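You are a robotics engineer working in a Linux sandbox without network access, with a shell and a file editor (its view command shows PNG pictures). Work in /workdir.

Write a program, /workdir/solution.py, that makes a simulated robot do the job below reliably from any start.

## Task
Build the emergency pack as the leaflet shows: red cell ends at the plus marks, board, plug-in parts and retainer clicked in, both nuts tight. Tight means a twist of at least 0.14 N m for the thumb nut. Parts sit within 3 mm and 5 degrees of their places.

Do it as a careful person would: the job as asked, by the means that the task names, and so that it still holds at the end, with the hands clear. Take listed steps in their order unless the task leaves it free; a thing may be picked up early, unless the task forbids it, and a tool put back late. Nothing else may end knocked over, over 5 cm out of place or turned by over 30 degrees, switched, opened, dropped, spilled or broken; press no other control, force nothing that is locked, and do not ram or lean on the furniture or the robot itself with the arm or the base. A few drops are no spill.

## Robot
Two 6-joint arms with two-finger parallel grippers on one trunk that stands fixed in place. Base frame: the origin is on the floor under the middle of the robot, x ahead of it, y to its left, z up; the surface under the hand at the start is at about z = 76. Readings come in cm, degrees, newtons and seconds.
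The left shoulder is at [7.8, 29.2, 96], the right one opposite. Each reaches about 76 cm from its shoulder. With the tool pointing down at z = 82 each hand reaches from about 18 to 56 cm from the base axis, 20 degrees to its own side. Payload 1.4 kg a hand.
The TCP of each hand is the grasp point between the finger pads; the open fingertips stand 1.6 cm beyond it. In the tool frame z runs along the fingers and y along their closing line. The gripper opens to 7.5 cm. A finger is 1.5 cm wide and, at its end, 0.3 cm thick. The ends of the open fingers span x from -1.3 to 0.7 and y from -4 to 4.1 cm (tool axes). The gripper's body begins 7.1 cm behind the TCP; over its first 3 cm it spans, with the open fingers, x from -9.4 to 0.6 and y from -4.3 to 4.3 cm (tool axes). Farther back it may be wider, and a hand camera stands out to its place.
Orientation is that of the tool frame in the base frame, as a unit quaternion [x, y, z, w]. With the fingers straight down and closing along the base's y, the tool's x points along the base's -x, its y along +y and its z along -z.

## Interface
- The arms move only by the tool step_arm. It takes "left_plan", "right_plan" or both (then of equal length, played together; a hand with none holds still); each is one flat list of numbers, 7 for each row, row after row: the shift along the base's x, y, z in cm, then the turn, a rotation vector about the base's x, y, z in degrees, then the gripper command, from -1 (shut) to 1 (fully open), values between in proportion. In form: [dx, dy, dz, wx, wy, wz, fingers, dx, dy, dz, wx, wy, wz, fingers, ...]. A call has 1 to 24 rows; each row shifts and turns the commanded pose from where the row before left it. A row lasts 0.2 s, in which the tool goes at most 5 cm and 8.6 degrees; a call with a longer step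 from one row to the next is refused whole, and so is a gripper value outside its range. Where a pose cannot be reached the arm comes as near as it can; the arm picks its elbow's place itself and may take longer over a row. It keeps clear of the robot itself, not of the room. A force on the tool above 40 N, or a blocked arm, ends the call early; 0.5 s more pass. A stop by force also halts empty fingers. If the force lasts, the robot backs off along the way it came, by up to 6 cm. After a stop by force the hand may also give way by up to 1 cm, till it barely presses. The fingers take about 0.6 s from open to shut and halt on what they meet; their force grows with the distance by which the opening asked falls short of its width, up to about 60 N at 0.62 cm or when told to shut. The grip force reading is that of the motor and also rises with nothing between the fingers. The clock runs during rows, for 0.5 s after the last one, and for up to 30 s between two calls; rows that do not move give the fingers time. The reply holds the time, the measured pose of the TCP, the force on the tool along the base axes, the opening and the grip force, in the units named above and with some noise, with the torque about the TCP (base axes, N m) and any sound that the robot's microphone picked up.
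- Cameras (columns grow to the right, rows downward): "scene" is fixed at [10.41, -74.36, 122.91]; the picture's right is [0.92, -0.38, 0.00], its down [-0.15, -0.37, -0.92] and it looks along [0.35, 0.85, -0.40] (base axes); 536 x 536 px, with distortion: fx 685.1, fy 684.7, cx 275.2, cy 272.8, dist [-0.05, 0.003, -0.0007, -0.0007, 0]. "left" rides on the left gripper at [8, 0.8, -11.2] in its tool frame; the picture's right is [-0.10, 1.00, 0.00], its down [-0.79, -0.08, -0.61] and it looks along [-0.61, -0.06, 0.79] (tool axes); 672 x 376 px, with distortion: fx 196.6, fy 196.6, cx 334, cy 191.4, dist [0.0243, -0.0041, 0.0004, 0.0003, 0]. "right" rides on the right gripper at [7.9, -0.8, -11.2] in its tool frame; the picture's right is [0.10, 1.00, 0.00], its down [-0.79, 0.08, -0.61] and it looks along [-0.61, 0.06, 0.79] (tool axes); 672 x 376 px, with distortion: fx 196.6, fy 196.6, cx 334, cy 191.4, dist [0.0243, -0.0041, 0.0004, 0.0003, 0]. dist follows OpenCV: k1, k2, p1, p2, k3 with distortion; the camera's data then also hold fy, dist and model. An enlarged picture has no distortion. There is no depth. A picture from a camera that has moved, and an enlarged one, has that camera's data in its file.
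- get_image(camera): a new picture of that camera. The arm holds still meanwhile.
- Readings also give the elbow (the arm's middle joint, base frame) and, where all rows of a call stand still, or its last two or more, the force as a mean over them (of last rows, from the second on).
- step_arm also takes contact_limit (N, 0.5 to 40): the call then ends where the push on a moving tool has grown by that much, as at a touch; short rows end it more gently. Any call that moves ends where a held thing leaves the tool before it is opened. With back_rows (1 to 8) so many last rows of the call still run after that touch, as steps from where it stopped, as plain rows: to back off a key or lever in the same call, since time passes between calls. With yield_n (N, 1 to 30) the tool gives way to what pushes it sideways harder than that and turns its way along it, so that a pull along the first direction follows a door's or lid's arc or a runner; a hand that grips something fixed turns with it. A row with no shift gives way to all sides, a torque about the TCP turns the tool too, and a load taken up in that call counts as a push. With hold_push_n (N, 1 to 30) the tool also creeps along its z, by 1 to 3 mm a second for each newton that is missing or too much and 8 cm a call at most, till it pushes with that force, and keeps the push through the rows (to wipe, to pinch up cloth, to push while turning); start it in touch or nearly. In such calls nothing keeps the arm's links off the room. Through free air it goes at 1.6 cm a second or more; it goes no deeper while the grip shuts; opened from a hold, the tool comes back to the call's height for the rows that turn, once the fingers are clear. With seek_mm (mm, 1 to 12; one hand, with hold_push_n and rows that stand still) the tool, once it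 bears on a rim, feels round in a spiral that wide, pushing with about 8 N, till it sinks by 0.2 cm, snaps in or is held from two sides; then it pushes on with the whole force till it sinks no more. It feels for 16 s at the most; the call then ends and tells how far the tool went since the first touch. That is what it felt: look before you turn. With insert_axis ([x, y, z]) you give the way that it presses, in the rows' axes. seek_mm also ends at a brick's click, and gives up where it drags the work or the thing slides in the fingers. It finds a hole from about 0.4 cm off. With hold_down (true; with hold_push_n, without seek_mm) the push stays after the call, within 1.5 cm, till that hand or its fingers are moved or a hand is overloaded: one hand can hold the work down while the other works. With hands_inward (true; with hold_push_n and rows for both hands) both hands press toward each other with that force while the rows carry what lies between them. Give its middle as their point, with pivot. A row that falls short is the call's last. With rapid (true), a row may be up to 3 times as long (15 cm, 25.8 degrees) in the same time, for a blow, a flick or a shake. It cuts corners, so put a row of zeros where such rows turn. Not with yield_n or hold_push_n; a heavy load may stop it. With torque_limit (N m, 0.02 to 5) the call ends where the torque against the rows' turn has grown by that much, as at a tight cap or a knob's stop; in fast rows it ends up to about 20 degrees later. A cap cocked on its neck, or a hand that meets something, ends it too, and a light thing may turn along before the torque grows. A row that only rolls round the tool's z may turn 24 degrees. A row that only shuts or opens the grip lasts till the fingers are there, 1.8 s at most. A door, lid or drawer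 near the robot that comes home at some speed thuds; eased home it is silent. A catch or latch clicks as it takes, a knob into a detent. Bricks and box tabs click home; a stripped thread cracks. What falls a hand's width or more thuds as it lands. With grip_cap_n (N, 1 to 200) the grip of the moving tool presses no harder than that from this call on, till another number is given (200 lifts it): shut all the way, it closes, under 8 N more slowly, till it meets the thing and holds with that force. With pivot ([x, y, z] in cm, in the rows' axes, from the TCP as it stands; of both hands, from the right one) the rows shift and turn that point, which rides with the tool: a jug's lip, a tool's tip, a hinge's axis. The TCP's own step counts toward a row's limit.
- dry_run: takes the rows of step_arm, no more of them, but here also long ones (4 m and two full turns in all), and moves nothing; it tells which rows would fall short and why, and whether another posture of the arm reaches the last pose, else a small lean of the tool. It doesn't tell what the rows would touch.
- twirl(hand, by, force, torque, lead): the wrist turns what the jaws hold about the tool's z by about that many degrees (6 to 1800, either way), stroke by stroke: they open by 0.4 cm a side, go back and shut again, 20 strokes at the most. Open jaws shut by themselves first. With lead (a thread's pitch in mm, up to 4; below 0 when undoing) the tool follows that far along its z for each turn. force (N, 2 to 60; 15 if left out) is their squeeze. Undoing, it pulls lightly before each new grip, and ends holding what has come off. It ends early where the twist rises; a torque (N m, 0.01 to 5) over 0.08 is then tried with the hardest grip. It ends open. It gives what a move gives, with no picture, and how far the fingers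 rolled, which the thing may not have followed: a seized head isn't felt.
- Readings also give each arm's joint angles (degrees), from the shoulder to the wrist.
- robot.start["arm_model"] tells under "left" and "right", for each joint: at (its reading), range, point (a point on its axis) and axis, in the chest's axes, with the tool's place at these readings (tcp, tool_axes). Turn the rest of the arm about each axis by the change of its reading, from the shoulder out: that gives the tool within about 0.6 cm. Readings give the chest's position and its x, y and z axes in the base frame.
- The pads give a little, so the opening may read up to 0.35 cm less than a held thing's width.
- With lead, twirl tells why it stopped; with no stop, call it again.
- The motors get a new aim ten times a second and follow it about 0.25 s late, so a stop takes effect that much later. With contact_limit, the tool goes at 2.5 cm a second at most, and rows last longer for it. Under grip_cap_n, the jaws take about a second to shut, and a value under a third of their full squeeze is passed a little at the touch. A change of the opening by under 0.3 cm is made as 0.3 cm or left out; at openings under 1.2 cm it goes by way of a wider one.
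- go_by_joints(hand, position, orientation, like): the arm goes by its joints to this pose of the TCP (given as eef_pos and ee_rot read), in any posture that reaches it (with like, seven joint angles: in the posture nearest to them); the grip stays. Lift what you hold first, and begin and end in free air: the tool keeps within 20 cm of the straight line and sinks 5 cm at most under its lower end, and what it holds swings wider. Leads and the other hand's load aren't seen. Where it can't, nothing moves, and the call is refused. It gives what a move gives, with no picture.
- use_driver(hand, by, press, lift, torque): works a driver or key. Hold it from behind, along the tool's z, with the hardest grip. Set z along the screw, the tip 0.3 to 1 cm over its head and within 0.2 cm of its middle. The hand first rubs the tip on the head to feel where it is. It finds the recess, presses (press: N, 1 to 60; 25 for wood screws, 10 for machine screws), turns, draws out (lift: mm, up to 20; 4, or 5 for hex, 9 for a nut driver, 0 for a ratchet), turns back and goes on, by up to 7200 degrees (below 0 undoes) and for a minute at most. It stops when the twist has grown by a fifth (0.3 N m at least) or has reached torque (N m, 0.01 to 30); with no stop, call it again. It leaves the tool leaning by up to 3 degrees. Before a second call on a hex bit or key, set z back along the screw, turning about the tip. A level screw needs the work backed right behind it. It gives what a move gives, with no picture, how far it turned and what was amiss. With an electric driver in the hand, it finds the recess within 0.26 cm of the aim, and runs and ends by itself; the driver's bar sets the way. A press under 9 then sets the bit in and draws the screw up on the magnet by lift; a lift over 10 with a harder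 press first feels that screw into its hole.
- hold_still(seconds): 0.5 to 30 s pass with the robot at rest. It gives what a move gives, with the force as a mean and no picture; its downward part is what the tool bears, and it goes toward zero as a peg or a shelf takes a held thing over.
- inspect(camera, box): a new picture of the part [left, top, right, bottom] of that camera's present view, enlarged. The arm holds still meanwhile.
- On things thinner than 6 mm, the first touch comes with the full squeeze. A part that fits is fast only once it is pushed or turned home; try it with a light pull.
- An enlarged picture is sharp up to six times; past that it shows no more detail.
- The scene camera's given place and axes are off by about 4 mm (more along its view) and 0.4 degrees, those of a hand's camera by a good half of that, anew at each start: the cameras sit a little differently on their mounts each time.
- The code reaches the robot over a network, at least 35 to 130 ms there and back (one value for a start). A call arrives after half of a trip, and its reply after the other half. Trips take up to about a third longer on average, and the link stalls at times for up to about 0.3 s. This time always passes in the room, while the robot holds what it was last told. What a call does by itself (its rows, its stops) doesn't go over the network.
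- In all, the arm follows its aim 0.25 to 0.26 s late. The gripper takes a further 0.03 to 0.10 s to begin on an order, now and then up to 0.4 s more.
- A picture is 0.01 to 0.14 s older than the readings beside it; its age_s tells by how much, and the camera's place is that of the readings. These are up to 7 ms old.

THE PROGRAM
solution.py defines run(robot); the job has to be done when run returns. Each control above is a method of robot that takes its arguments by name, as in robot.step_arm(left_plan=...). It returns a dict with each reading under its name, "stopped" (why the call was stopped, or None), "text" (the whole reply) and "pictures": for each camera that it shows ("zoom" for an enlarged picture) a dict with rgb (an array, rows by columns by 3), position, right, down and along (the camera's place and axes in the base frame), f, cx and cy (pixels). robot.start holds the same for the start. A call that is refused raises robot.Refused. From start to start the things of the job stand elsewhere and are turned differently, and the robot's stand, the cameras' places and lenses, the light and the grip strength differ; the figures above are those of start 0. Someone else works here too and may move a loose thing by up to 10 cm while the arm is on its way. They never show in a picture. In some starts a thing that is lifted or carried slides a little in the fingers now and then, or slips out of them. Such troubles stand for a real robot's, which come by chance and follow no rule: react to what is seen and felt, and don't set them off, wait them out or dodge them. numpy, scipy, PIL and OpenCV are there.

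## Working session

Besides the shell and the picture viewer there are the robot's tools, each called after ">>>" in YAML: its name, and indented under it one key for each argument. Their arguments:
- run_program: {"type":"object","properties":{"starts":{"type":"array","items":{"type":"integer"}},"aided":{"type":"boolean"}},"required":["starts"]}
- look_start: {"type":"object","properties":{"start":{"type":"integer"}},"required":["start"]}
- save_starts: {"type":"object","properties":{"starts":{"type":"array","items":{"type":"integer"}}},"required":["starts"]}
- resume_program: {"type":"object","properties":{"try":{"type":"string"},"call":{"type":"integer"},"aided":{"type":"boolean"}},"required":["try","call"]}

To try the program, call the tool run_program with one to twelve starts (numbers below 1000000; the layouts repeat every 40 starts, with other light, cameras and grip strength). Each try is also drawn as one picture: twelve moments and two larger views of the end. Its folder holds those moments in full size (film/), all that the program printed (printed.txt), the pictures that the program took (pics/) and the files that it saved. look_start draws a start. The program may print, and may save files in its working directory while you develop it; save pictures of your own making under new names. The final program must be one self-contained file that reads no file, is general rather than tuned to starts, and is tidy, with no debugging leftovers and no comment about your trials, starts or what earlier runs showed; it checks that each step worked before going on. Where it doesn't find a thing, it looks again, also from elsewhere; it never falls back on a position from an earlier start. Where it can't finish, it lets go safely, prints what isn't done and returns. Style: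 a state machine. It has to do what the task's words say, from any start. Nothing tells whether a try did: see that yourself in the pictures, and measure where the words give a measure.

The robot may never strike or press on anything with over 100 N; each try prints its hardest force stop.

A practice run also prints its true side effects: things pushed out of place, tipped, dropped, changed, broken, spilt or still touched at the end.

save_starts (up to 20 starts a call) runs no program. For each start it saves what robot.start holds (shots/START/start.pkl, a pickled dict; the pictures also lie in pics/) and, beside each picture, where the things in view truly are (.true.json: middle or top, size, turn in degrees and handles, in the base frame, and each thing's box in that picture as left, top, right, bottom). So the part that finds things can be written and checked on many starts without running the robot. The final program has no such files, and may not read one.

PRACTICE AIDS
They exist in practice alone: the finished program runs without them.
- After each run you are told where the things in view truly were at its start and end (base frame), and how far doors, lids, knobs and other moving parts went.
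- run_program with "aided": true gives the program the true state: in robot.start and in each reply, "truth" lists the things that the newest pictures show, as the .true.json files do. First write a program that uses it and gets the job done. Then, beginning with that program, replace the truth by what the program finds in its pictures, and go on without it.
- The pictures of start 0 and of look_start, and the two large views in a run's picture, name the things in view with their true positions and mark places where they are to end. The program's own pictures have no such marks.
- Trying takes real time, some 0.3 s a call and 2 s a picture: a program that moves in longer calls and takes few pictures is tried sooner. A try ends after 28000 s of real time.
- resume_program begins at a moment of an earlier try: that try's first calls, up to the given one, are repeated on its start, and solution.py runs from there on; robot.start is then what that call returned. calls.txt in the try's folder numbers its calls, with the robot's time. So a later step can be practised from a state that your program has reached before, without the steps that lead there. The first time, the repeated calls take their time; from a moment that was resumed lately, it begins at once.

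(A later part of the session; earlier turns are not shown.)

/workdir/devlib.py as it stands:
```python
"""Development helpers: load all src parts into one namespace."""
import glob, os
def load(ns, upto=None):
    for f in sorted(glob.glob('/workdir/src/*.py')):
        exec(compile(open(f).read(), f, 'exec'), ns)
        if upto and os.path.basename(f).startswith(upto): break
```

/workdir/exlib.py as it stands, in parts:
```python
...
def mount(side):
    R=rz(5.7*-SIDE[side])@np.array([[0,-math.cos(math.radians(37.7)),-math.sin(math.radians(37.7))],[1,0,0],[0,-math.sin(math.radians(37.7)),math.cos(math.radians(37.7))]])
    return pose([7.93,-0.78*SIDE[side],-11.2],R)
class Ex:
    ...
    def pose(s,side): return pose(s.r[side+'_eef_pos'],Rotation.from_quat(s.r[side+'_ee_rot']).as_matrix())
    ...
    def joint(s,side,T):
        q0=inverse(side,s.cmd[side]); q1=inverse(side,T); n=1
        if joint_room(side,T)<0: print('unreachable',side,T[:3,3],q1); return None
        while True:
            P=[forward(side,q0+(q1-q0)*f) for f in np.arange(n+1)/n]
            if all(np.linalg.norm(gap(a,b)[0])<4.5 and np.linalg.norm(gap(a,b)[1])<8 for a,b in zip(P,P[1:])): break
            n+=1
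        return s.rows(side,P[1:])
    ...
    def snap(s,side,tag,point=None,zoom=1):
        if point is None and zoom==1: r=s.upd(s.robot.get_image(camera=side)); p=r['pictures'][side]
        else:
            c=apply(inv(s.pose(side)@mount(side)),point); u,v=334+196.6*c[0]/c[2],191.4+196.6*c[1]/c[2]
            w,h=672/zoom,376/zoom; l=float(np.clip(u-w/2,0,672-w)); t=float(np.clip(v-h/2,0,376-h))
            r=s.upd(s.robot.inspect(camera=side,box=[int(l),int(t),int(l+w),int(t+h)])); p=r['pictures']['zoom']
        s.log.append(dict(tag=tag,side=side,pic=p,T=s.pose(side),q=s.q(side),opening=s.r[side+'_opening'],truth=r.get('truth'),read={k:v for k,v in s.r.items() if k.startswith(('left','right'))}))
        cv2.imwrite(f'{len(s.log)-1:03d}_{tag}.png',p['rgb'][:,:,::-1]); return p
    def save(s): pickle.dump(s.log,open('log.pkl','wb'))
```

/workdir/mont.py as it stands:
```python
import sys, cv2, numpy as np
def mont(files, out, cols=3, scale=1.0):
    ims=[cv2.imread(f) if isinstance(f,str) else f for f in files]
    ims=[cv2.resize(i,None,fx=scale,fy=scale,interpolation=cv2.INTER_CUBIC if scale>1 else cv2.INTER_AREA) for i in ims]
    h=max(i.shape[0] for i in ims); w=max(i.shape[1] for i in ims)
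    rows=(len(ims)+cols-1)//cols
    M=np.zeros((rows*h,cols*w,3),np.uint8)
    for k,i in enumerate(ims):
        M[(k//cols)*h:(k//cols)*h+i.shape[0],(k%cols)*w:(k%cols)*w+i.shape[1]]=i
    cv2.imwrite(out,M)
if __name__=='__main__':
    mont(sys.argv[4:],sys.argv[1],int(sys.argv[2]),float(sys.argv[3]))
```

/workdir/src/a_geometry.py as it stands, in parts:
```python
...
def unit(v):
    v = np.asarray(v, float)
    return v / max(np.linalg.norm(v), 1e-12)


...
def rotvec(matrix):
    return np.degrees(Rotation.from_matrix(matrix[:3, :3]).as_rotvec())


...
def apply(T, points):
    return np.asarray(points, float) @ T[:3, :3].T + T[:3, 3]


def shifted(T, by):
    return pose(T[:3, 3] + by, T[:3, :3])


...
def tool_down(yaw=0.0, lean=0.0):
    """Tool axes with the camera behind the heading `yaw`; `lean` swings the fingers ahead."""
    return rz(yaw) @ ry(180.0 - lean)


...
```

View /workdir/tmp/g.png

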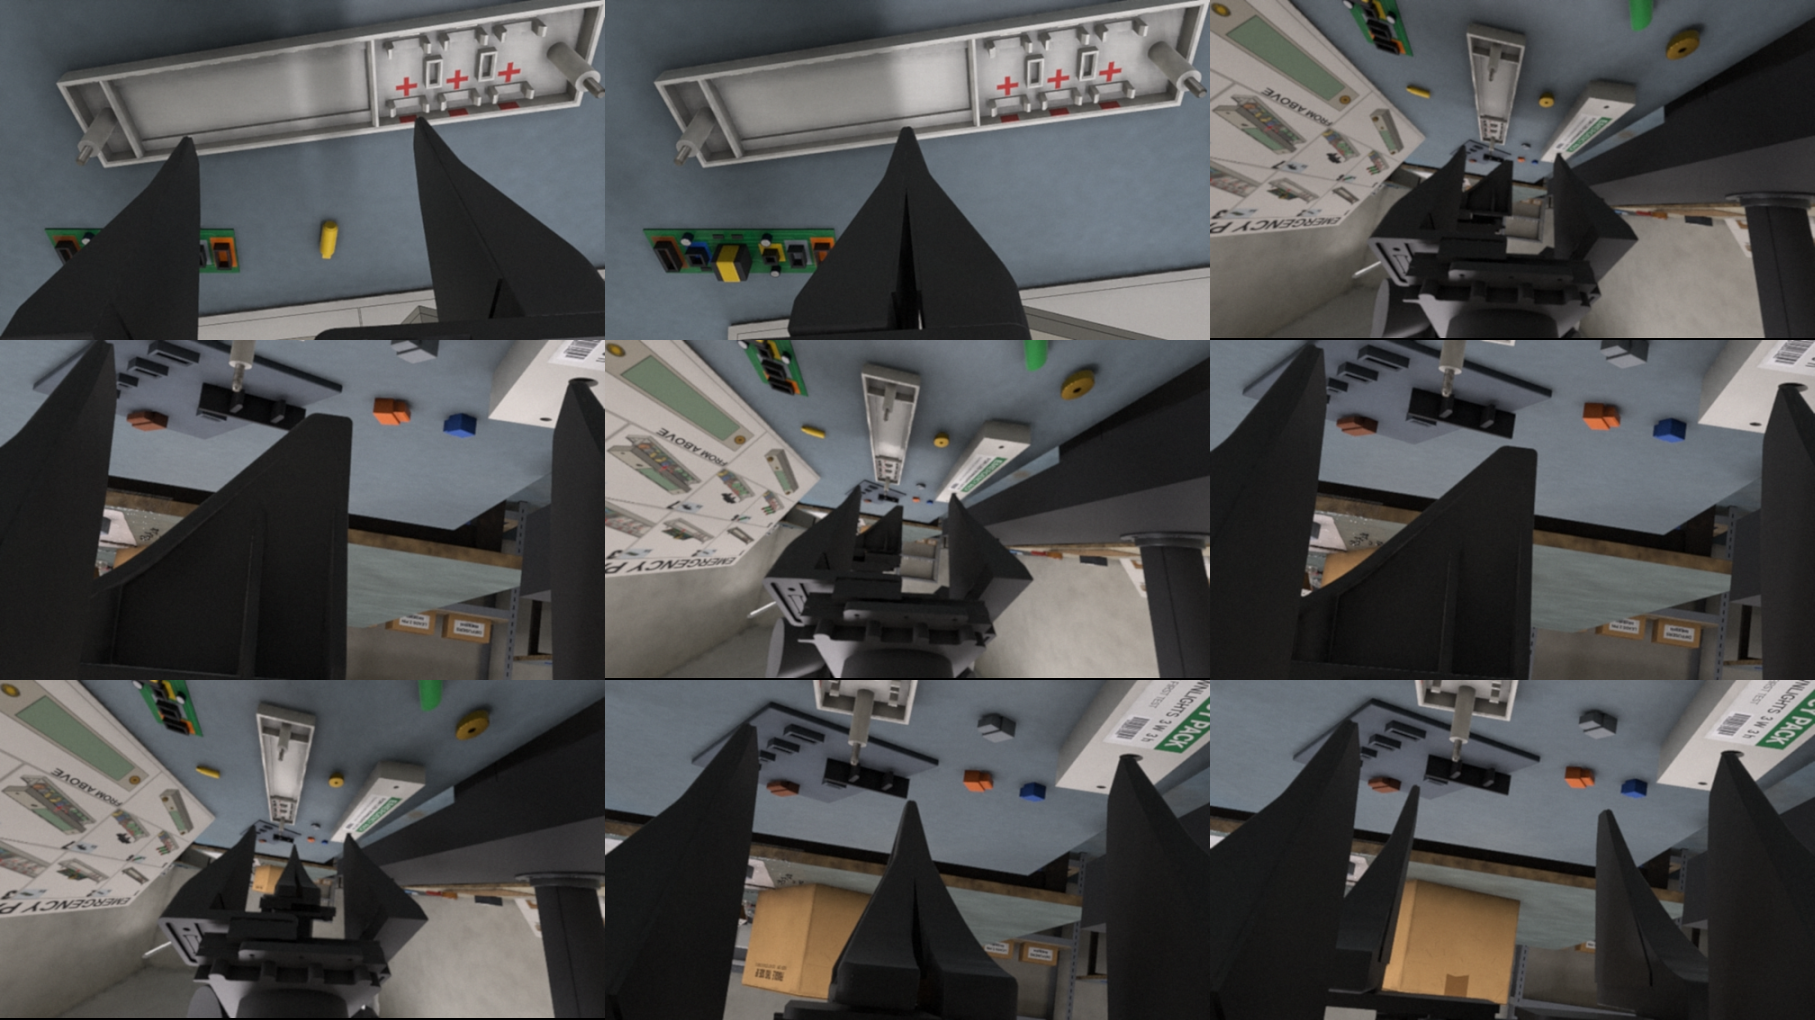

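View /workdir/tmp/h.png

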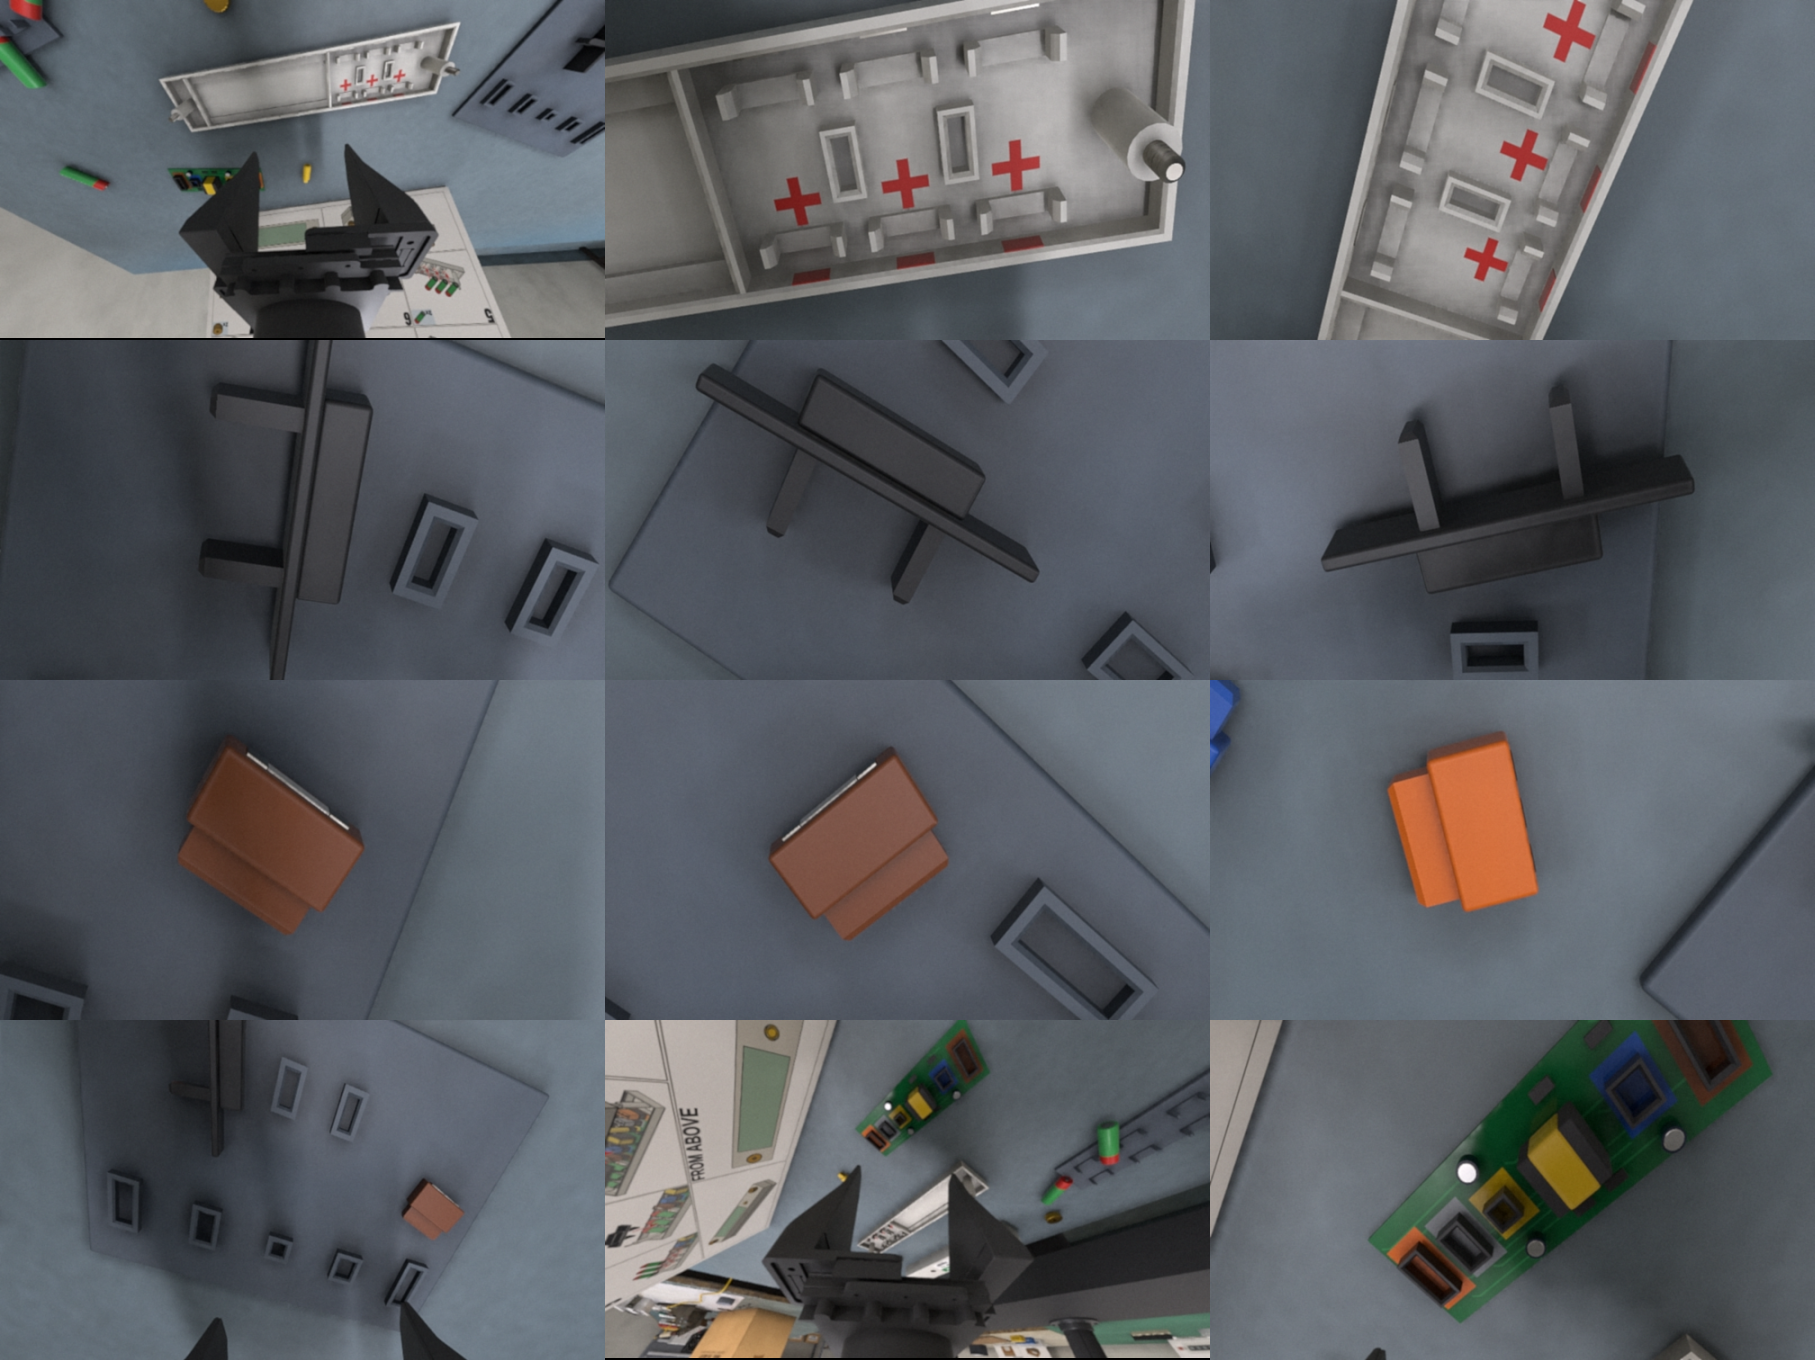

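```bash
cd /workdir; cat > src/b_shapes.py <<'EOF'


# ------------------------------------------------------------------ shapes

def rectangle(x0, x1, y0, y1, z):
    return np.array([[x0, y0, z], [x1, y0, z], [x1, y1, z], [x0, y1, z]], float)


def circle(x, y, radius, z, count=20):
    a = np.arange(count) * 2 * math.pi / count
    return np.column_stack([x + radius * np.cos(a), y + radius * np.sin(a), np.full(count, z)])


class Shape:
    """A thing as convex solids, which hide what lies behind them, and the edges a camera sees."""

    def __init__(self):
        self.edges = []      # start, end, the normals of both faces, and whether it is rounded
        self.solids = []     # corners and bounding planes
        self._arrays = None

    def prism(self, bottom, top, rounded=False, edges=True, foot=True, head=True):
        bottom, top = np.asarray(bottom, float), np.asarray(top, float)
        corners = np.vstack([bottom, top])
        middle = corners.mean(0)

        def plane(a, b, c):
            n = unit(np.cross(b - a, c - a))
            n = n if n @ (a - middle) > 0 else -n
            return np.append(n, n @ a)

        count = len(bottom)
        low, high = plane(*bottom[:3]), plane(*top[:3])
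        sides = [plane(bottom[i], bottom[(i + 1) % count], top[i]) for i in range(count)]
        self.solids.append((corners, np.array([low, high] + sides)))
        for i in range(count if edges else 0):
            j = (i + 1) % count
            self.edges.append((bottom[i], top[i], sides[i][:3], sides[i - 1][:3], rounded))
            if foot:
                self.edges.append((bottom[i], bottom[j], sides[i][:3], low[:3], False))
            if head:
                self.edges.append((top[i], top[j], sides[i][:3], high[:3], False))
        return self

    def box(self, x0, x1, y0, y1, z0, z1, **options):
        return self.prism(rectangle(x0, x1, y0, y1, z0), rectangle(x0, x1, y0, y1, z1), **options)

    def block(self, x, y, half_x, half_y, z0, z1, **options):
        return self.box(x - half_x, x + half_x, y - half_y, y + half_y, z0, z1, **options)

    def cylinder(self, x, y, radius, z0, z1, **options):
        return self.prism(circle(x, y, radius, z0), circle(x, y, radius, z1), True, **options)

    def outline(self, corners, normal=Z):
        """A mark drawn on a face."""
        corners = np.asarray(corners, float)
        for a, b in zip(corners, np.roll(corners, -1, 0)):
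            self.edges.append((a, b, normal, normal, False))
        return self

    def frame(self, x, y, half_x, half_y, wall, z0, z1, floor=None):
        """Four walls round a rectangular opening."""
        for hx, hy, low, sign in ((half_x + wall, half_y + wall, z0, 1),
                                  (half_x, half_y, z0 if floor is None else floor, -1)):
            bottom, top = (rectangle(x - hx, x + hx, y - hy, y + hy, z) for z in (low, z1))
            normals = sign * np.array([-Y, X, Y, -X])
            for i in range(4):
                j = (i + 1) % 4
                self.edges += [(top[i], top[j], normals[i], Z, False),
                               (bottom[i], bottom[j], normals[i], normals[i], False),
                               (bottom[i], top[i], normals[i], normals[i - 1], False)]
        for s in (-1, 1):
            self.block(x + s * (half_x + wall / 2), y, wall / 2, half_y + wall, z0, z1, edges=False)
            self.block(x, y + s * (half_y + wall / 2), half_x + wall, wall / 2, z0, z1, edges=False)
        return self

    def add(self, other, T=np.eye(4), edges=True):
        R, t = T[:3, :3], T[:3, 3]
        if edges:
            self.edges += [(R @ a + t, R @ b + t, R @ m, R @ n, r) for a, b, m, n, r in other.edges]
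        for corners, planes in other.solids:
            normals = planes[:, :3] @ R.T
            self.solids.append((apply(T, corners), np.column_stack([normals, planes[:, 3] + normals @ t])))
        self._arrays = None
        return self

    def arrays(self):
        if self._arrays is None:
            columns = [np.array(column) for column in zip(*self.edges)]
            planes = np.vstack([p for _, p in self.solids]).astype(np.float32)
            firsts = np.cumsum([0] + [len(p) for _, p in self.solids[:-1]])
            self._arrays = columns, planes, firsts
        return self._arrays

    def corners(self):
        return np.vstack([c for c, _ in self.solids])

    def hides(self, points, eye, margin=-0.015):
        """Which points are out of sight from `eye`; `margin` swells the solids."""
        _, planes, firsts = self.arrays()
        height = points.astype(np.float32) @ planes[:, :3].T - (planes[:, 3] + np.float32(margin))
        rate = (eye - points).astype(np.float32) @ planes[:, :3].T
        rate[np.abs(rate) < 1e-6] = 1e-6
        cross = -height / rate
        enter = np.maximum.reduceat(np.where(rate < 0, cross, 0), firsts, axis=1)
        leave = np.minimum.reduceat(np.where(rate > 0, cross, 1), firsts, axis=1)
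        return (enter < leave).any(1)

    def depth_inside(self, points):
        """How deep each point lies in the shape; outside it, minus about its distance."""
        _, planes, firsts = self.arrays()
        height = points @ planes[:, :3].T - planes[:, 3]
        return -np.maximum.reduceat(height, firsts, axis=1).min(1)

    def samples(self, eye, spacing):
        """Edge numbers and fractions of the points along the edges in sight from `eye`."""
        (a, b, m, n, rounded), _, _ = self.arrays()
        toward = eye - (a + b) / 2
        front_m, front_n = (m * toward).sum(1) > 0, (n * toward).sum(1) > 0
        usable = np.where(rounded, front_m != front_n, front_m | front_n)
        wanted = np.linalg.norm(b - a, axis=1) / spacing
        counts = np.diff(np.round(np.cumsum(wanted * usable)), prepend=0).astype(int)
        index = np.repeat(np.arange(len(a)), counts)
        fraction = (np.arange(len(index)) - np.repeat(np.cumsum(counts) - counts, counts) + 0.5) / counts[index]
        return index, fraction

    def points(self, index, fraction):
        """Those points, and the directions of their edges."""
        a, b = (column[index] for column in self.arrays()[0][:2])
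        along = b - a
        return a + along * fraction[:, None], along / np.linalg.norm(along, axis=1)[:, None]
EOF
cat > src/d_vision.py <<'EOF'


# ------------------------------------------------------------------ vision

class View:
    """A picture without distortion, with the pose of its camera (x right, y down, z ahead)."""

    def __init__(self, picture, camera):
        self.rgb = picture["rgb"]
        self.f, self.centre = float(picture["f"]), np.array([picture["cx"], picture["cy"]], float) + PIXEL_SHIFT
        if "dist" in picture:
            square = np.array([[self.f, 0, self.centre[0]], [0, self.f, self.centre[1]], [0, 0, 1]])
            lens = square.copy()
            lens[1, 1] = picture.get("fy", self.f)
            self.rgb = cv2.undistort(self.rgb, lens, np.array(picture["dist"], float), None, square)
        self.size = np.array(self.rgb.shape[1::-1])
        self.camera = camera
        self.smooth = cv2.GaussianBlur(self.rgb.astype(np.float32), (0, 0), 0.8)
        self.screens = []        # shapes in front of the scene: (shape, pose in the camera's frame, margin)
        self._slopes = {}

    def pixels(self, points):
        """Pixels of points given in the camera's frame."""
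        return points[..., :2] / np.maximum(points[..., 2:], 0.1) * self.f + self.centre

    def project(self, points):
        return self.pixels(apply(inv(self.camera), points))

    def ray(self, pixels):
        flat = (np.asarray(pixels, float) - self.centre) / self.f
        return np.concatenate([flat, np.ones_like(flat[..., :1])], -1) @ self.camera[:3, :3].T

    def on_plane(self, pixels, z):
        ray, eye = self.ray(pixels), self.camera[:3, 3]
        return eye + ray * ((z - eye[2]) / np.minimum(ray[..., 2:], -1e-3))

    def within(self, pixels, border=3):
        return ((pixels > border) & (pixels < self.size - 1 - border)).all(-1)

    def screened(self, points):
        """Which points, in the camera's frame, lie behind the fingers or what they hold."""
        hidden = np.zeros(len(points), bool)
        for shape, T, margin in self.screens:
            back = inv(T)
            hidden |= shape.hides(apply(back, points), back[:3, 3], margin)
        return hidden

    def colours(self, pixels):
        pixels = np.asarray(pixels, np.float32)
        grid = pixels.reshape(-1, pixels.shape[-2], 2) if pixels.ndim > 2 else pixels.reshape(-1, 1, 2)
        found = cv2.remap(self.smooth, grid, None, cv2.INTER_LINEAR, borderMode=cv2.BORDER_REPLICATE)
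        return found.reshape(pixels.shape[:-1] + (3,))

    def slopes(self, slack):
        """For eight directions, how much of an edge lies within about `slack` pixels (0 to 1)."""
        slack = max(1, int(round(slack)))
        if slack not in self._slopes:
            level = self.smooth.mean(2) + 25.0
            gx, gy = (cv2.Sobel(self.smooth, cv2.CV_32F, *d, ksize=3) / 8 for d in ((1, 0), (0, 1)))
            xx, xy, yy = (gx * gx).mean(2), (gx * gy).mean(2), (gy * gy).mean(2)
            strength = np.sqrt(xx + yy) / level
            strength = strength ** 2 / (strength ** 2 + EDGE_CONTRAST ** 2)
            direction = 0.5 * np.arctan2(2 * xy, xx - yy)
            disc = cv2.getStructuringElement(cv2.MORPH_ELLIPSE, (slack // 2 * 2 + 1,) * 2)
            maps = []
            for k in range(8):
                along = strength * np.cos(direction - k * math.pi / 8) ** 8
                maps.append(cv2.GaussianBlur(cv2.dilate(along.astype(np.float32), disc), (0, 0), 0.5 * slack))
            self._slopes[slack] = np.array(maps)
        return self._slopes[slack]


PIXEL_SHIFT = 0.0
EDGE_CONTRAST = 0.015


def visible_edges(shape, T, view, spacing=6.0, most=900):
    """Points on the edges of a shape at pose T that the view shows, about `spacing` pixels apart."""
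    M = inv(view.camera) @ T
    eye = inv(M)[:3, 3]
    distance = np.linalg.norm(shape.corners() - eye, axis=1)
    index, fraction = shape.samples(eye, spacing * 0.5 * (distance.min() + distance.mean()) / view.f)
    points = shape.points(index, fraction)[0]
    seen = apply(M, points)
    keep = np.flatnonzero((seen[:, 2] > 1) & view.within(view.pixels(seen)))
    keep = keep[::1 + len(keep) // (2 * most)]
    keep = keep[~shape.hides(points[keep], eye)]
    keep = keep[~view.screened(seen[keep])]
    return index[keep], fraction[keep]


def edge_pixels(points, directions, T, view):
    """Pixels of edge points, and the normals of their edges in the picture."""
    M = inv(view.camera) @ T
    pixels = view.pixels(apply(M, points))
    along = view.pixels(apply(M, points + 0.01 * directions)) - pixels
    along /= np.linalg.norm(along, axis=1)[:, None] + 1e-9
    return pixels, np.column_stack([-along[:, 1], along[:, 0]])


def edge_candidates(view, pixels, normals, reach):
    """Offsets along the normals at which the picture has an edge, and their weights."""
    steps = np.arange(-reach - 2, reach + 3, dtype=float)
    tangents = np.column_stack([normals[:, 1], -normals[:, 0]])
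    line = pixels[:, None] + steps[None, :, None] * normals[:, None]
    rows = [view.colours(line + k * tangents[:, None]) for k in (-1.5, 0, 1.5)]
    profile = sum(rows) / 3
    across = np.sqrt(((profile[:, 2:] - profile[:, :-2]) ** 2).mean(2)) / 2
    lengthwise = np.sqrt(((rows[2] - rows[0])[:, 1:-1] ** 2).mean(2)) / 3
    before, here, after = across[:, :-2], across[:, 1:-1], across[:, 2:]
    peak = (here >= before) & (here > after) & (lengthwise[:, 1:-1] < 0.6 * here)
    offsets = steps[2:-2] + 0.5 * (before - after) / np.minimum(before - 2 * here + after, -1e-6) * peak
    strength = here / (profile[:, 2:-2].mean(2) + 25.0)
    return offsets, peak * strength ** 2 / (strength ** 2 + EDGE_CONTRAST ** 2)


def nudge(T, step):
    """A pose moved by a shift and a turn in its own axes."""
    return T @ pose(step[:3], rot(step[3:]))


class Fit:
    """A pose found in pictures, the share of the edges that agree, and its information matrix."""

    def __init__(self, T, support=0.0, information=None, count=0):
        self.pose, self.support, self.information, self.count = T, support, information, count


def fit_edges(shape, T, views, spread, reaches=(8, 4, 3), prior=None):
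    """Refine a pose till the shape's edges lie on those of the views.

    `spread` tells how far, along and about its own axes, it may lie from `prior`.
    """
    prior = T if prior is None else prior
    stiffness = np.diag(1.0 / np.square(spread)) if np.ndim(spread) == 1 else np.linalg.inv(spread)
    result = Fit(T, information=stiffness)
    for reach in reaches:
        found = []
        for view in views:
            points, directions = shape.points(*visible_edges(shape, T, view))
            if len(points) >= 6:
                pixels, normals = edge_pixels(points, directions, T, view)
                found.append((view, points, pixels, normals) + edge_candidates(view, pixels, normals, reach))
        if not found:
            return result
        for width in (0.6 * reach, 0.45 * reach, 0.33 * reach, 0.25 * reach):
            width = max(width, 0.8)
            off = inv(prior) @ T
            H, g = stiffness.copy(), -stiffness @ np.append(off[:3, 3], rotvec(off))
            agree = []
            for view, points, pixels, normals, offsets, weights in found:
                M = inv(view.camera) @ T
                seen = apply(M, points)
                errors = offsets - ((view.pixels(seen) - pixels) * normals).sum(1)[:, None]
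                merit = weights / (1 + (errors / width) ** 2) ** 2
                best = np.arange(len(points)), merit.argmax(1)
                error, weight = errors[best], merit[best]
                pull = np.column_stack([normals, -(normals * seen[:, :2]).sum(1) / seen[:, 2]])
                pull = (pull * view.f / seen[:, 2:]) @ M[:3, :3]
                J = np.hstack([pull, np.radians(np.cross(points, pull))])
                weight = weight * min(0.5, 60.0 / len(points))
                H += J.T @ (J * weight[:, None])
                g += J.T @ (weight * error)
                agree.append(weights[best] * np.exp(-0.5 * (error / 1.5) ** 2))
            T = nudge(T, np.linalg.solve(H, g))
        agree = np.concatenate(agree)
        result = Fit(T, float(agree.mean()), H, len(agree))
    return result


def search_edges(shape, poses, view, reach, slack=3.0, keep=3, bonus=None):
    """The best of the given poses, each tried with level shifts of up to `reach`."""
    maps = view.slopes(slack)
    ranked = []
    for T in poses:
        points, directions = shape.points(*visible_edges(shape, T, view, 8.0, 200))
        if len(points) < 6:
            continue
        pixels, normals = edge_pixels(points, directions, T, view)
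        bins = np.round(np.arctan2(normals[:, 1], normals[:, 0]) * 8 / math.pi).astype(int) % 8
        placed = apply(T, points)
        per_x, per_y = (view.project(placed + 0.1 * axis) * 10 - pixels * 10 for axis in (X, Y))
        step = 0.9 * slack / np.median(np.maximum(np.hypot(*per_x.T), np.hypot(*per_y.T)))
        line = np.arange(-math.ceil(reach / step), math.ceil(reach / step) + 1) * step
        shifts = np.array(np.meshgrid(line, line)).reshape(2, -1).T
        shifts = shifts[np.hypot(*shifts.T) <= reach + step / 2]
        at = pixels + shifts[:, :1, None] * per_x + shifts[:, 1:, None] * per_y
        u, v = (np.clip(at[..., k] + 0.5, 0, view.size[k] - 1).astype(np.int32) for k in (0, 1))
        scores = maps[bins, v, u].mean(1)
        if bonus is not None:
            scores = scores + bonus(T, shifts)
        best = scores.argmax()
        ranked.append((float(scores[best]), shifted(T, np.append(shifts[best], 0))))
    ranked.sort(key=lambda item: -item[0])
    return ranked[:keep]
EOF
cat >> devlib.py <<'EOF'

def overlay(ns, view, items, scale=2, label=None):
    """items: (shape, pose[, colour]) drawn as dots on the view."""
    import cv2, numpy as np
    im=cv2.resize(view.rgb[:,:,::-1].copy(),None,fx=scale,fy=scale,interpolation=cv2.INTER_CUBIC)
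    for it in items:
        sh,T=it[:2]; col=it[2] if len(it)>2 else (255,0,255)
        p,d=sh.points(*ns['visible_edges'](sh,T,view,4.0,3000))
        if not len(p): continue
        for u,v in (view.project(ns['apply'](T,p))+0.5)*scale-0.5:
            cv2.circle(im,(int(round(u*16)),int(round(v*16))),12,col,-1,cv2.LINE_AA,4)
    if label: cv2.putText(im,label,(5,20),0,0.6,(0,255,255),2)
    return im

def rectify(ns, view, T, z, xr, yr, ppc=60, grid=True):
    import cv2, numpy as np
    xs=np.arange(xr[0],xr[1],1/ppc); ys=np.arange(yr[1],yr[0],-1/ppc)
    P=np.stack(list(np.meshgrid(xs,ys))+[np.full((len(ys),len(xs)),z)],-1)
    uv=view.project(ns['apply'](T,P)).astype(np.float32)
    im=cv2.remap(view.rgb[:,:,::-1].copy(),uv,None,cv2.INTER_CUBIC)
    if grid:
        for x in range(int(np.ceil(xr[0])),int(xr[1])+1):
            u=int(round((x-xr[0])*ppc)); cv2.putText(im,str(x),(u+2,12),0,0.4,(0,255,255),1)
            for y in range(int(np.ceil(yr[0])),int(yr[1])+1):
                v=int(round((yr[1]-y)*ppc)); cv2.drawMarker(im,(u,v),(0,255,255),cv2.MARKER_CROSS,7,1)
        for y in range(int(np.ceil(yr[0])),int(yr[1])+1): cv2.putText(im,str(y),(2,int(round((yr[1]-y)*ppc))-2),0,0.4,(0,255,255),1)
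    return im
EOF
cat > tmp/t2.py <<'EOF'
import sys; sys.path.insert(0,'/workdir')
import devlib, pickle; devlib.load(globals())
from mont import mont
np.set_printoptions(precision=2,suppress=True,linewidth=200)
L=pickle.load(open('runs/004_start0/log.pkl','rb'))
def V(e):
    p=e['pic']; return View(p,pose(p['position'],np.array([p['right'],p['down'],p['along']]).T))
# pixel convention: the same scene at 1x and 3x
a,b=V(L[20]),V(L[21]); print({k:v for k,v in L[21]['pic'].items() if k!='rgb'})
s=a.f/b.f; M=np.array([[s,0,a.centre[0]-s*b.centre[0]],[0,s,a.centre[1]-s*b.centre[1]]],np.float32)
g=lambda v:cv2.cvtColor(v.rgb,cv2.COLOR_RGB2GRAY).astype(np.float32)
cc,W=cv2.findTransformECC(cv2.GaussianBlur(g(b),(0,0),2),g(a),M.copy(),cv2.MOTION_AFFINE,(3,100,1e-7),None,1); print(cc,(W-M)@[336,189,1],(W-M)*1000)
case=Shape().frame(0,0,13.8,2.7,0.2,0,1.3,0.2)
for x in (-12.3,12.3): case.cylinder(x,0,0.45,0.2,3.8).cylinder(x,0,0.2,3.8,5.0)
T0=pose([39.2,5.8,76],rz(-90)); ims=[]
for i in (0,2,4,6):
    v=V(L[i]); c=search_edges(case,[T0@pose(rotation=rz(a)) for a in range(-6,7)],v,3,3)
    f=fit_edges(case,c[0][1],[v],[2,2,2,6,6,6],(8,6,4,3)); print(f.support,*gap(T0,f.pose))
    ims.append(devlib.overlay(globals(),v,[(case,f.pose)],2)[:450,200:1150])
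mont(ims,'tmp/a.png',2)
EOF
python3 tmp/t2.py
```

```text
{'position': array([ 55.3 , -15.59,  95.82]), 'right': array([-0.82, -0.58, -0.01]), 'down': array([-0.41,  0.57,  0.71]), 'along': array([-0.41,  0.59, -0.7 ]), 'f': 594.2, 'cx': 345.0, 'cy': 455.9, 'age_s': 0.08}
0.9943312166122076 [-0.19 -0.28] [[  -0.42   -0.93  122.47]
 [  -0.52    0.21 -143.71]]
0.7614936056755326 [-0.24  0.08  0.31] [-0.32 -1.73  3.04]
0.6899120481357706 [-0.5   0.72  0.07] [ 0.6  -2.8   3.19]
0.7253017968622733 [-0.6   1.78  0.11] [-1.6   0.84  3.31]
0.7525650264757644 [-0.02  0.29  0.41] [-0.89 -0.39  3.42]
```

View /workdir/tmp/a.png

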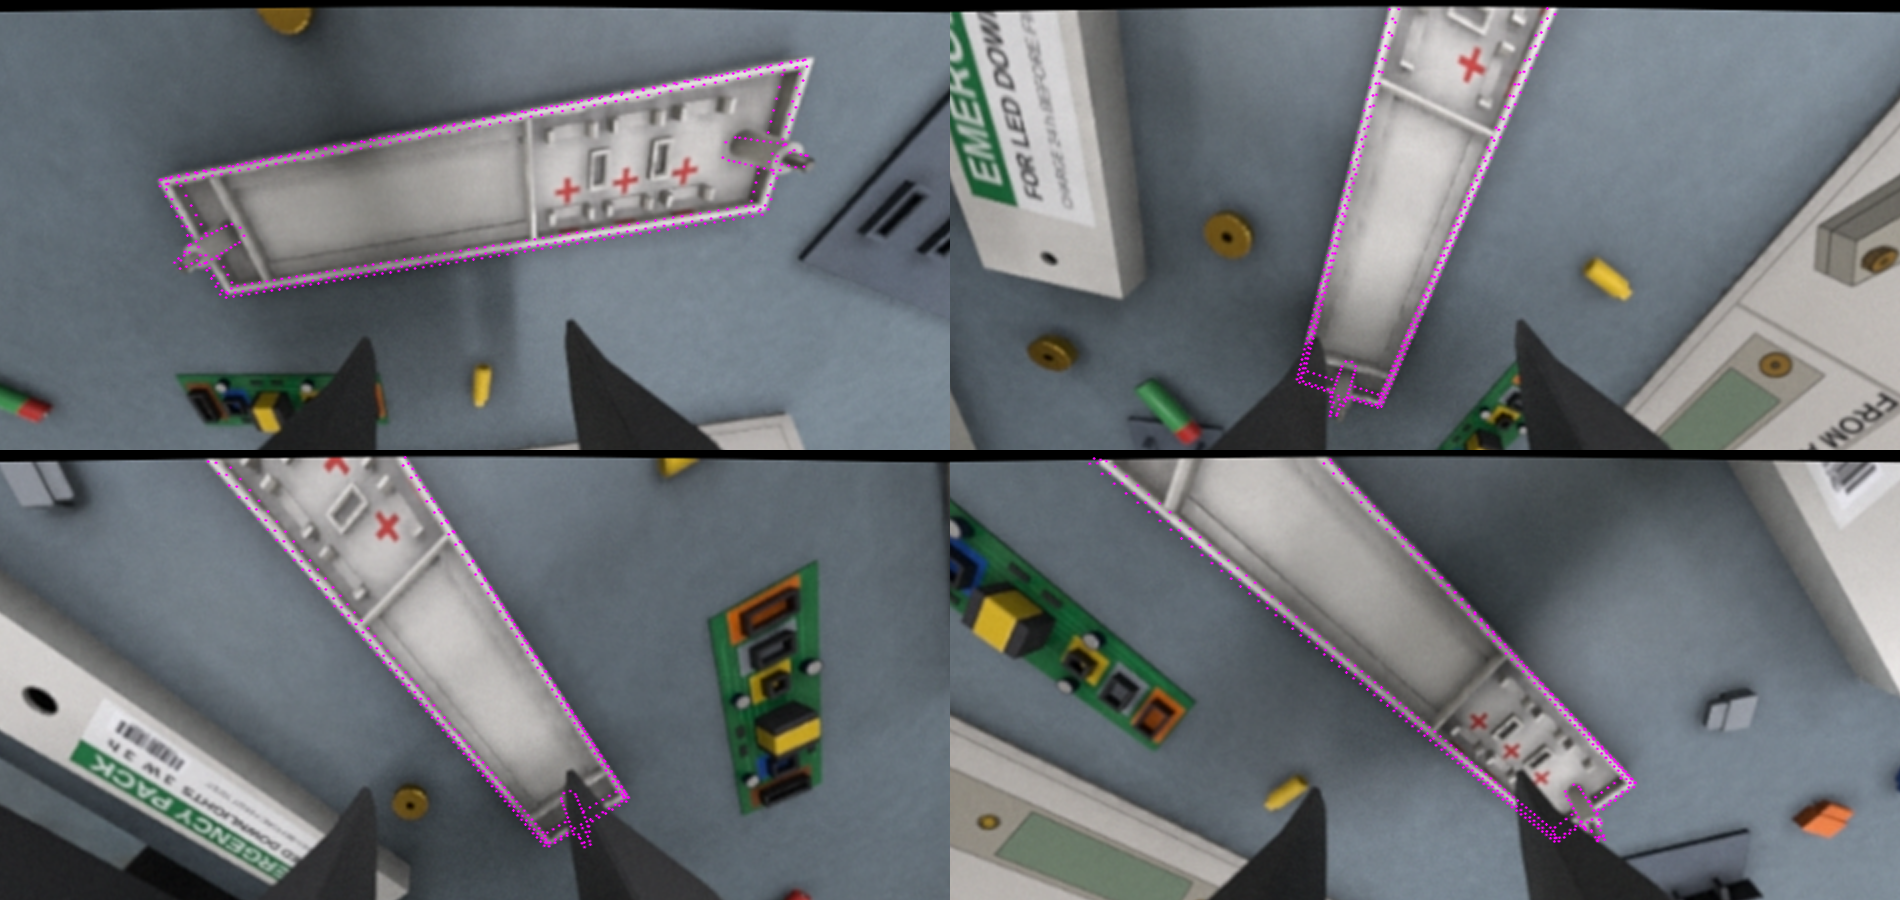

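```bash
cd /workdir; cat >> exlib.py <<'EOF'

def station(e,side,name,point,yaw,lean,dist,off=25):
    R=tool_down(yaw,lean); M=mount(side); C=R@M[:3,:3]
    d=C@np.array([0,-math.sin(math.radians(off)),math.cos(math.radians(off))])
    T=pose(np.array(point)-d*dist-R@M[:3,3],R)
    if T[2,3]<83.5: T[2,3]=83.5
    if e.joint(side,T) is None: return False
    e.robot.hold_still(seconds=0.5); return True
EOF
cat > solution.py <<'EOF'
import sys; sys.path.insert(0,'/workdir')
from exlib import *
def run(robot):
    e=Ex(robot); tr=lambda n,k=0:np.array(e.truth[n][k]['centre'],float)
    print(e.truth)
    e.joint('right',pose([25,-45,98],tool_down(0)))
    c=tr('pack case')*[1,1,0]+[0,0,77]
    for k,(side,yaw,lean,dy,off) in enumerate([('left',0,0,6,25),('left',-10,15,8,15),('left',-70,10,8,15),('left',-130,5,8,15),('right',0,0,-6,25),('right',10,15,-6,15),('right',70,10,-6,15),('right',130,5,-6,15)]):
        if k==4:
            for n in ('current selector','fuse carrier','lamp terminal','test button','cell retainer'):
                for yaw,lean in ((-10,12),(-100,10),(60,10)):
                    if station(e,'left',n,tr(n),yaw,lean,18,20): e.snap('left',f'{n[-5:]}_{yaw}',tr(n),4 if 'ret' in n else 6)
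            for yaw in (0,-80):
                if station(e,'left','block',tr('kitting block'),yaw,0,24,25):
                    for d in (-5,5): e.snap('left',f'block_{yaw}_{d}',tr('kitting block')+[0,d,0],2)
            if station(e,'left','cover',tr('pack cover')+[0,6,0],-30,0,24,25):
                e.snap('left','coverL'); e.snap('left','coverL3',tr('pack cover')+[0,9,1],3)
            e.joint('left',pose([25,45,98],tool_down(0)))
        if station(e,side,'case',c+[0,dy,0],yaw,lean,20,off):
            e.snap(side,f'case{k}_1')
            for d in ((9,0) if side=='left' else (-9,0)): e.snap(side,f'case{k}_{d}',c+[0,d,0],3.3)
    if station(e,'right','cover',tr('pack cover')+[0,-6,0],30,0,24,25):
        e.snap('right','coverR'); e.snap('right','coverR3',tr('pack cover')+[0,-7,1],3)
    b=tr('control board')
    for yaw,lean in ((0,0),(20,15),(-70,10),(100,10)):
        if station(e,'right','board',b,yaw,lean,19,18):
            for d in (-3.5,3.5): e.snap('right',f'board_{yaw}_{d}',b+rz(-68)@[d,0,0],4)
    for n,z in (('thumb nut',6),('mains terminal',6),('cell rest',3)):
        for yaw,lean in ((10,12),(90,10)):
            if station(e,'right',n,tr(n),yaw,lean,18,20): e.snap('right',f'{n[-3:]}_{yaw}',tr(n),z)
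    e.save()
EOF
```

```text
(no output)
```

>>> run_program:
  starts: [16]
  aided: true

```text
start 16: the program ran to its end; ended at 161 s after 137 calls; force stops 0; side effects: none; picture: runs/005_start16/film.png
truly, at the start (base frame, cm): pack case middle [35.0, -3.0, 78.5], turned -90.0 degrees; battery cell middle [29.0, -22.5, 76.7], turned 169.0 degrees; battery cell middle [30.4, -34.5, 77.5], turned -101.0 degrees; battery cell middle [26.5, -42.0, 77.1], turned 152.0 degrees; pack cover middle [22.7, -2.1, 77.3], turned -90.0 degrees; control board middle [43.0, -30.8, 77.0], turned -68.0 degrees; fuse carrier middle [19.4, 22.4, 76.5], turned 157.0 degrees; current selector middle [42.9, 4.2, 76.6], turned -47.0 degrees; test button middle [40.7, 9.8, 76.5], turned -124.0 degrees; lamp terminal middle [40.4, 31.6, 77.1], turned -8.0 degrees; mains terminal middle [28.7, -4.9, 76.5], turned -43.0 degrees; cell retainer middle [34.9, 17.6, 77.5], turned -120.0 degrees; thumb nut middle [34.3, -23.2, 76.6], turned 98.0 degrees; cell rest middle [30.4, -34.5, 76.8], turned -101.0 degrees; kitting block middle [34.8, 26.7, 76.6], turned -74.0 degrees; leaflet middle [63.0, -4.0, 89.3], turned -100.0 degrees
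truly, at the end (base frame, cm): pack case middle [35.0, -3.0, 78.5], turned -90.0 degrees; battery cell middle [29.0, -22.5, 76.7], turned 169.0 degrees; battery cell middle [30.4, -34.5, 77.5], turned -101.0 degrees; battery cell middle [26.5, -42.0, 77.1], turned 152.0 degrees; pack cover middle [22.7, -2.1, 77.3], turned -90.0 degrees; control board middle [43.0, -30.8, 77.0], turned -68.0 degrees; fuse carrier middle [19.4, 22.4, 76.5], turned 157.0 degrees; current selector middle [42.9, 4.2, 76.6], turned -47.0 degrees; test button middle [40.7, 9.8, 76.5], turned -124.0 degrees; lamp terminal middle [40.4, 31.6, 77.1], turned -8.0 degrees; mains terminal middle [28.7, -4.9, 76.5], turned -43.0 degrees; cell retainer middle [34.9, 17.6, 77.5], turned -120.0 degrees; thumb nut middle [34.3, -23.2, 76.6], turned 98.0 degrees; thumb nut middle [17.8, -44.6, 76.6], turned 12.0 degrees; cell rest middle [30.4, -34.5, 76.8], turned -101.0 degrees; kitting block middle [34.8, 26.7, 76.6], turned -74.0 degrees
1.4], 'yaw': -101.0, 'tilt': 3, 'foot_top_z': [76.8, 78.3]}, {'name': 'battery cell', 'centre': [26.5, -42.0, 77.1], 'size': [1.4, 5.0, 1.4], 'yaw': 152.0, 'tilt': 14, 'foot_top_z': [75.8, 78.3]}], 'pack cover': [{'name': 'pack cover', 'centre': [22.7, -2.1, 77.3], 'size': [28.0, 5.8, 2.6], 'yaw': -90.0, 'tilt': 0, 'foot_top_z': [76.0, 78.6]}], 'control board': [{'name': 'control board', 'centre': [43.0, -30.8, 77.0], 'size': [14.0, 5.0, 2.1], 'yaw': -68.0, 'tilt': 0, 'foot_top_z': [76.0, 78.1]}], 'fuse carrier': [{'name': 'fuse carrier', 'centre': [19.4, 22.4, 76.5], 'size': [1.0, 2.7, 2.0], 'yaw': 157.0, 'tilt': 90, 'foot_top_z': [76.0, 77.0]}], 'current selector': [{'name': 'current selector', 'centre': [42.9, 4.2, 76.6], 'size': [1.2, 1.4, 2.0], 'yaw': -47.0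, 'tilt': 90, 'foot_top_z': [76.0, 77.2]}], 'test button': [{'name': 'test button', 'centre': [40.7, 9.8, 76.5], 'size': [1.1, 1.1, 3.4], 'yaw': -124.0, 'tilt': 90, 'foot_top_z': [76.0, 77.1]}], 'lamp terminal': [{'name': 'lamp terminal', 'centre': [40.4, 31.6, 77.1], 'size': [1.1, 1.8, 2.0], 'yaw': -8.0, 'tilt': 90, 'foot_top_z': [76.6, 77.7]}], 'mains terminal': [{'name': 'mains terminal', 'centre': [28.7, -4.9, 76.5], 'size': [1.1, 2.3, 2.0], 'yaw': -43.0, 'tilt': 90, 'foot_top_z': [76.0, 77.1]}], 'cell retainer': [{'name': 'cell retainer', 'centre': [34.9, 17.6, 77.5], 'size': [7.2, 1.8, 2.9], 'yaw': -120.0, 'tilt': 90, 'foot_top_z': [76.6, 78.4]}], 'thumb nut': [{'name': 'thumb nut', 'centre': [34.3, -23.2, 76.6], 'size': [2.2, 2.2, 1.3], 'yaw': 98.0, 'tilt': 0, 'foot_top_z': [76.0, 77.3]}], 'cell rest': [{'name': 'cell rest', 'centre': [30.4, -34.5, 76.8], 'size': [13.0, 6.4, 1.7], 'yaw': -101.0, 'tilt': 0, 'foot_top_z': [76.0, 77.7]}], 'kitting block': [{'name': 'kitting block', 'centre': [34.8, 26.7, 76.6], 'size': [20.0, 14.0, 1.2], 'yaw': -74.0, 'tilt': 0, 'foot_top_z': [76.0, 77.2]}], 'leaflet': [{'name': 'leaflet', 'centre': [63.0, -4.0, 89.3], 'size': [42.0, 19.3, 26.5], 'yaw': -100.0, 'tilt': 0, 'foot_top_z': [76.0, 102.5]}]}
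   ! None ["left hand out of reach, approached as far as the arm can: row 9 (row 9: the arm would meet the robot's body; short by 1.5 cm and 3.0 degrees)"]
   ! None ["left hand out of reach, approached as far as the arm can: row 1 (row 1: the arm would meet the robot's body; short by 0.4 cm and 7.0 degrees)"]
   ! None ["left hand out of reach, approached as far as the arm can: row 7 (row 7: the arm would meet the robot's body; short by 0.1 cm and 4.0 degrees)"]
```

```bash
cd /workdir; d=$(ls -d runs/* | tail -1); echo $d; ls $d | tr '\n' ' '
```

```text
runs/005_start16
000_case0_1.png 001_case0_9.png 002_case0_0.png 003_case1_1.png 004_case1_9.png 005_case1_0.png 006_case2_1.png 007_case2_9.png 008_case2_0.png 009_case3_1.png 010_case3_9.png 011_case3_0.png 012_ector_-10.png 013_ector_-100.png 014_ector_60.png 015_rrier_-10.png 016_rrier_-100.png 017_rrier_60.png 018_minal_-10.png 019_minal_-100.png 020_minal_60.png 021_utton_-10.png 022_utton_-100.png 023_utton_60.png 024_ainer_-10.png 025_ainer_-100.png 026_ainer_60.png 027_block_0_-5.png 028_block_0_5.png 029_block_-80_-5.png 030_block_-80_5.png 031_coverL.png 032_coverL3.png 033_case4_1.png 034_case4_-9.png 035_case4_0.png 036_case5_1.png 037_case5_-9.png 038_case5_0.png 039_case6_1.png 040_case6_-9.png 041_case6_0.png 042_case7_1.png 043_case7_-9.png 044_case7_0.png 045_coverR.png 046_coverR3.png 047_board_0_-3.5.png 048_board_0_3.5.png 049_board_20_-3.5.png 050_board_20_3.5.png 051_board_-70_-3.5.png 052_board_-70_3.5.png 053_board_100_-3.5.png 054_board_100_3.5.png 055_nut_10.png 056_nut_90.png 057_nal_10.png 058_nal_90.png 059_est_10.png 060_est_90.png calls.txt film film.png log.pkl pics printed.txt solution.py 
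```

```bash
cd /workdir; d=runs/005_start16; python3 mont.py tmp/g.png 3 0.85 $d/001* $d/004* $d/007* $d/034* $d/037* $d/040* $d/047* $d/048* $d/051* $d/052* $d/032* $d/046*;  python3 mont.py tmp/h.png 4 0.65 $d/012* $d/013* $d/014* $d/018* $d/019* $d/020* $d/021* $d/022* $d/023* $d/024* $d/025* $d/026* $d/055* $d/057* $d/059* $d/060*
```

```text
(no output)
```

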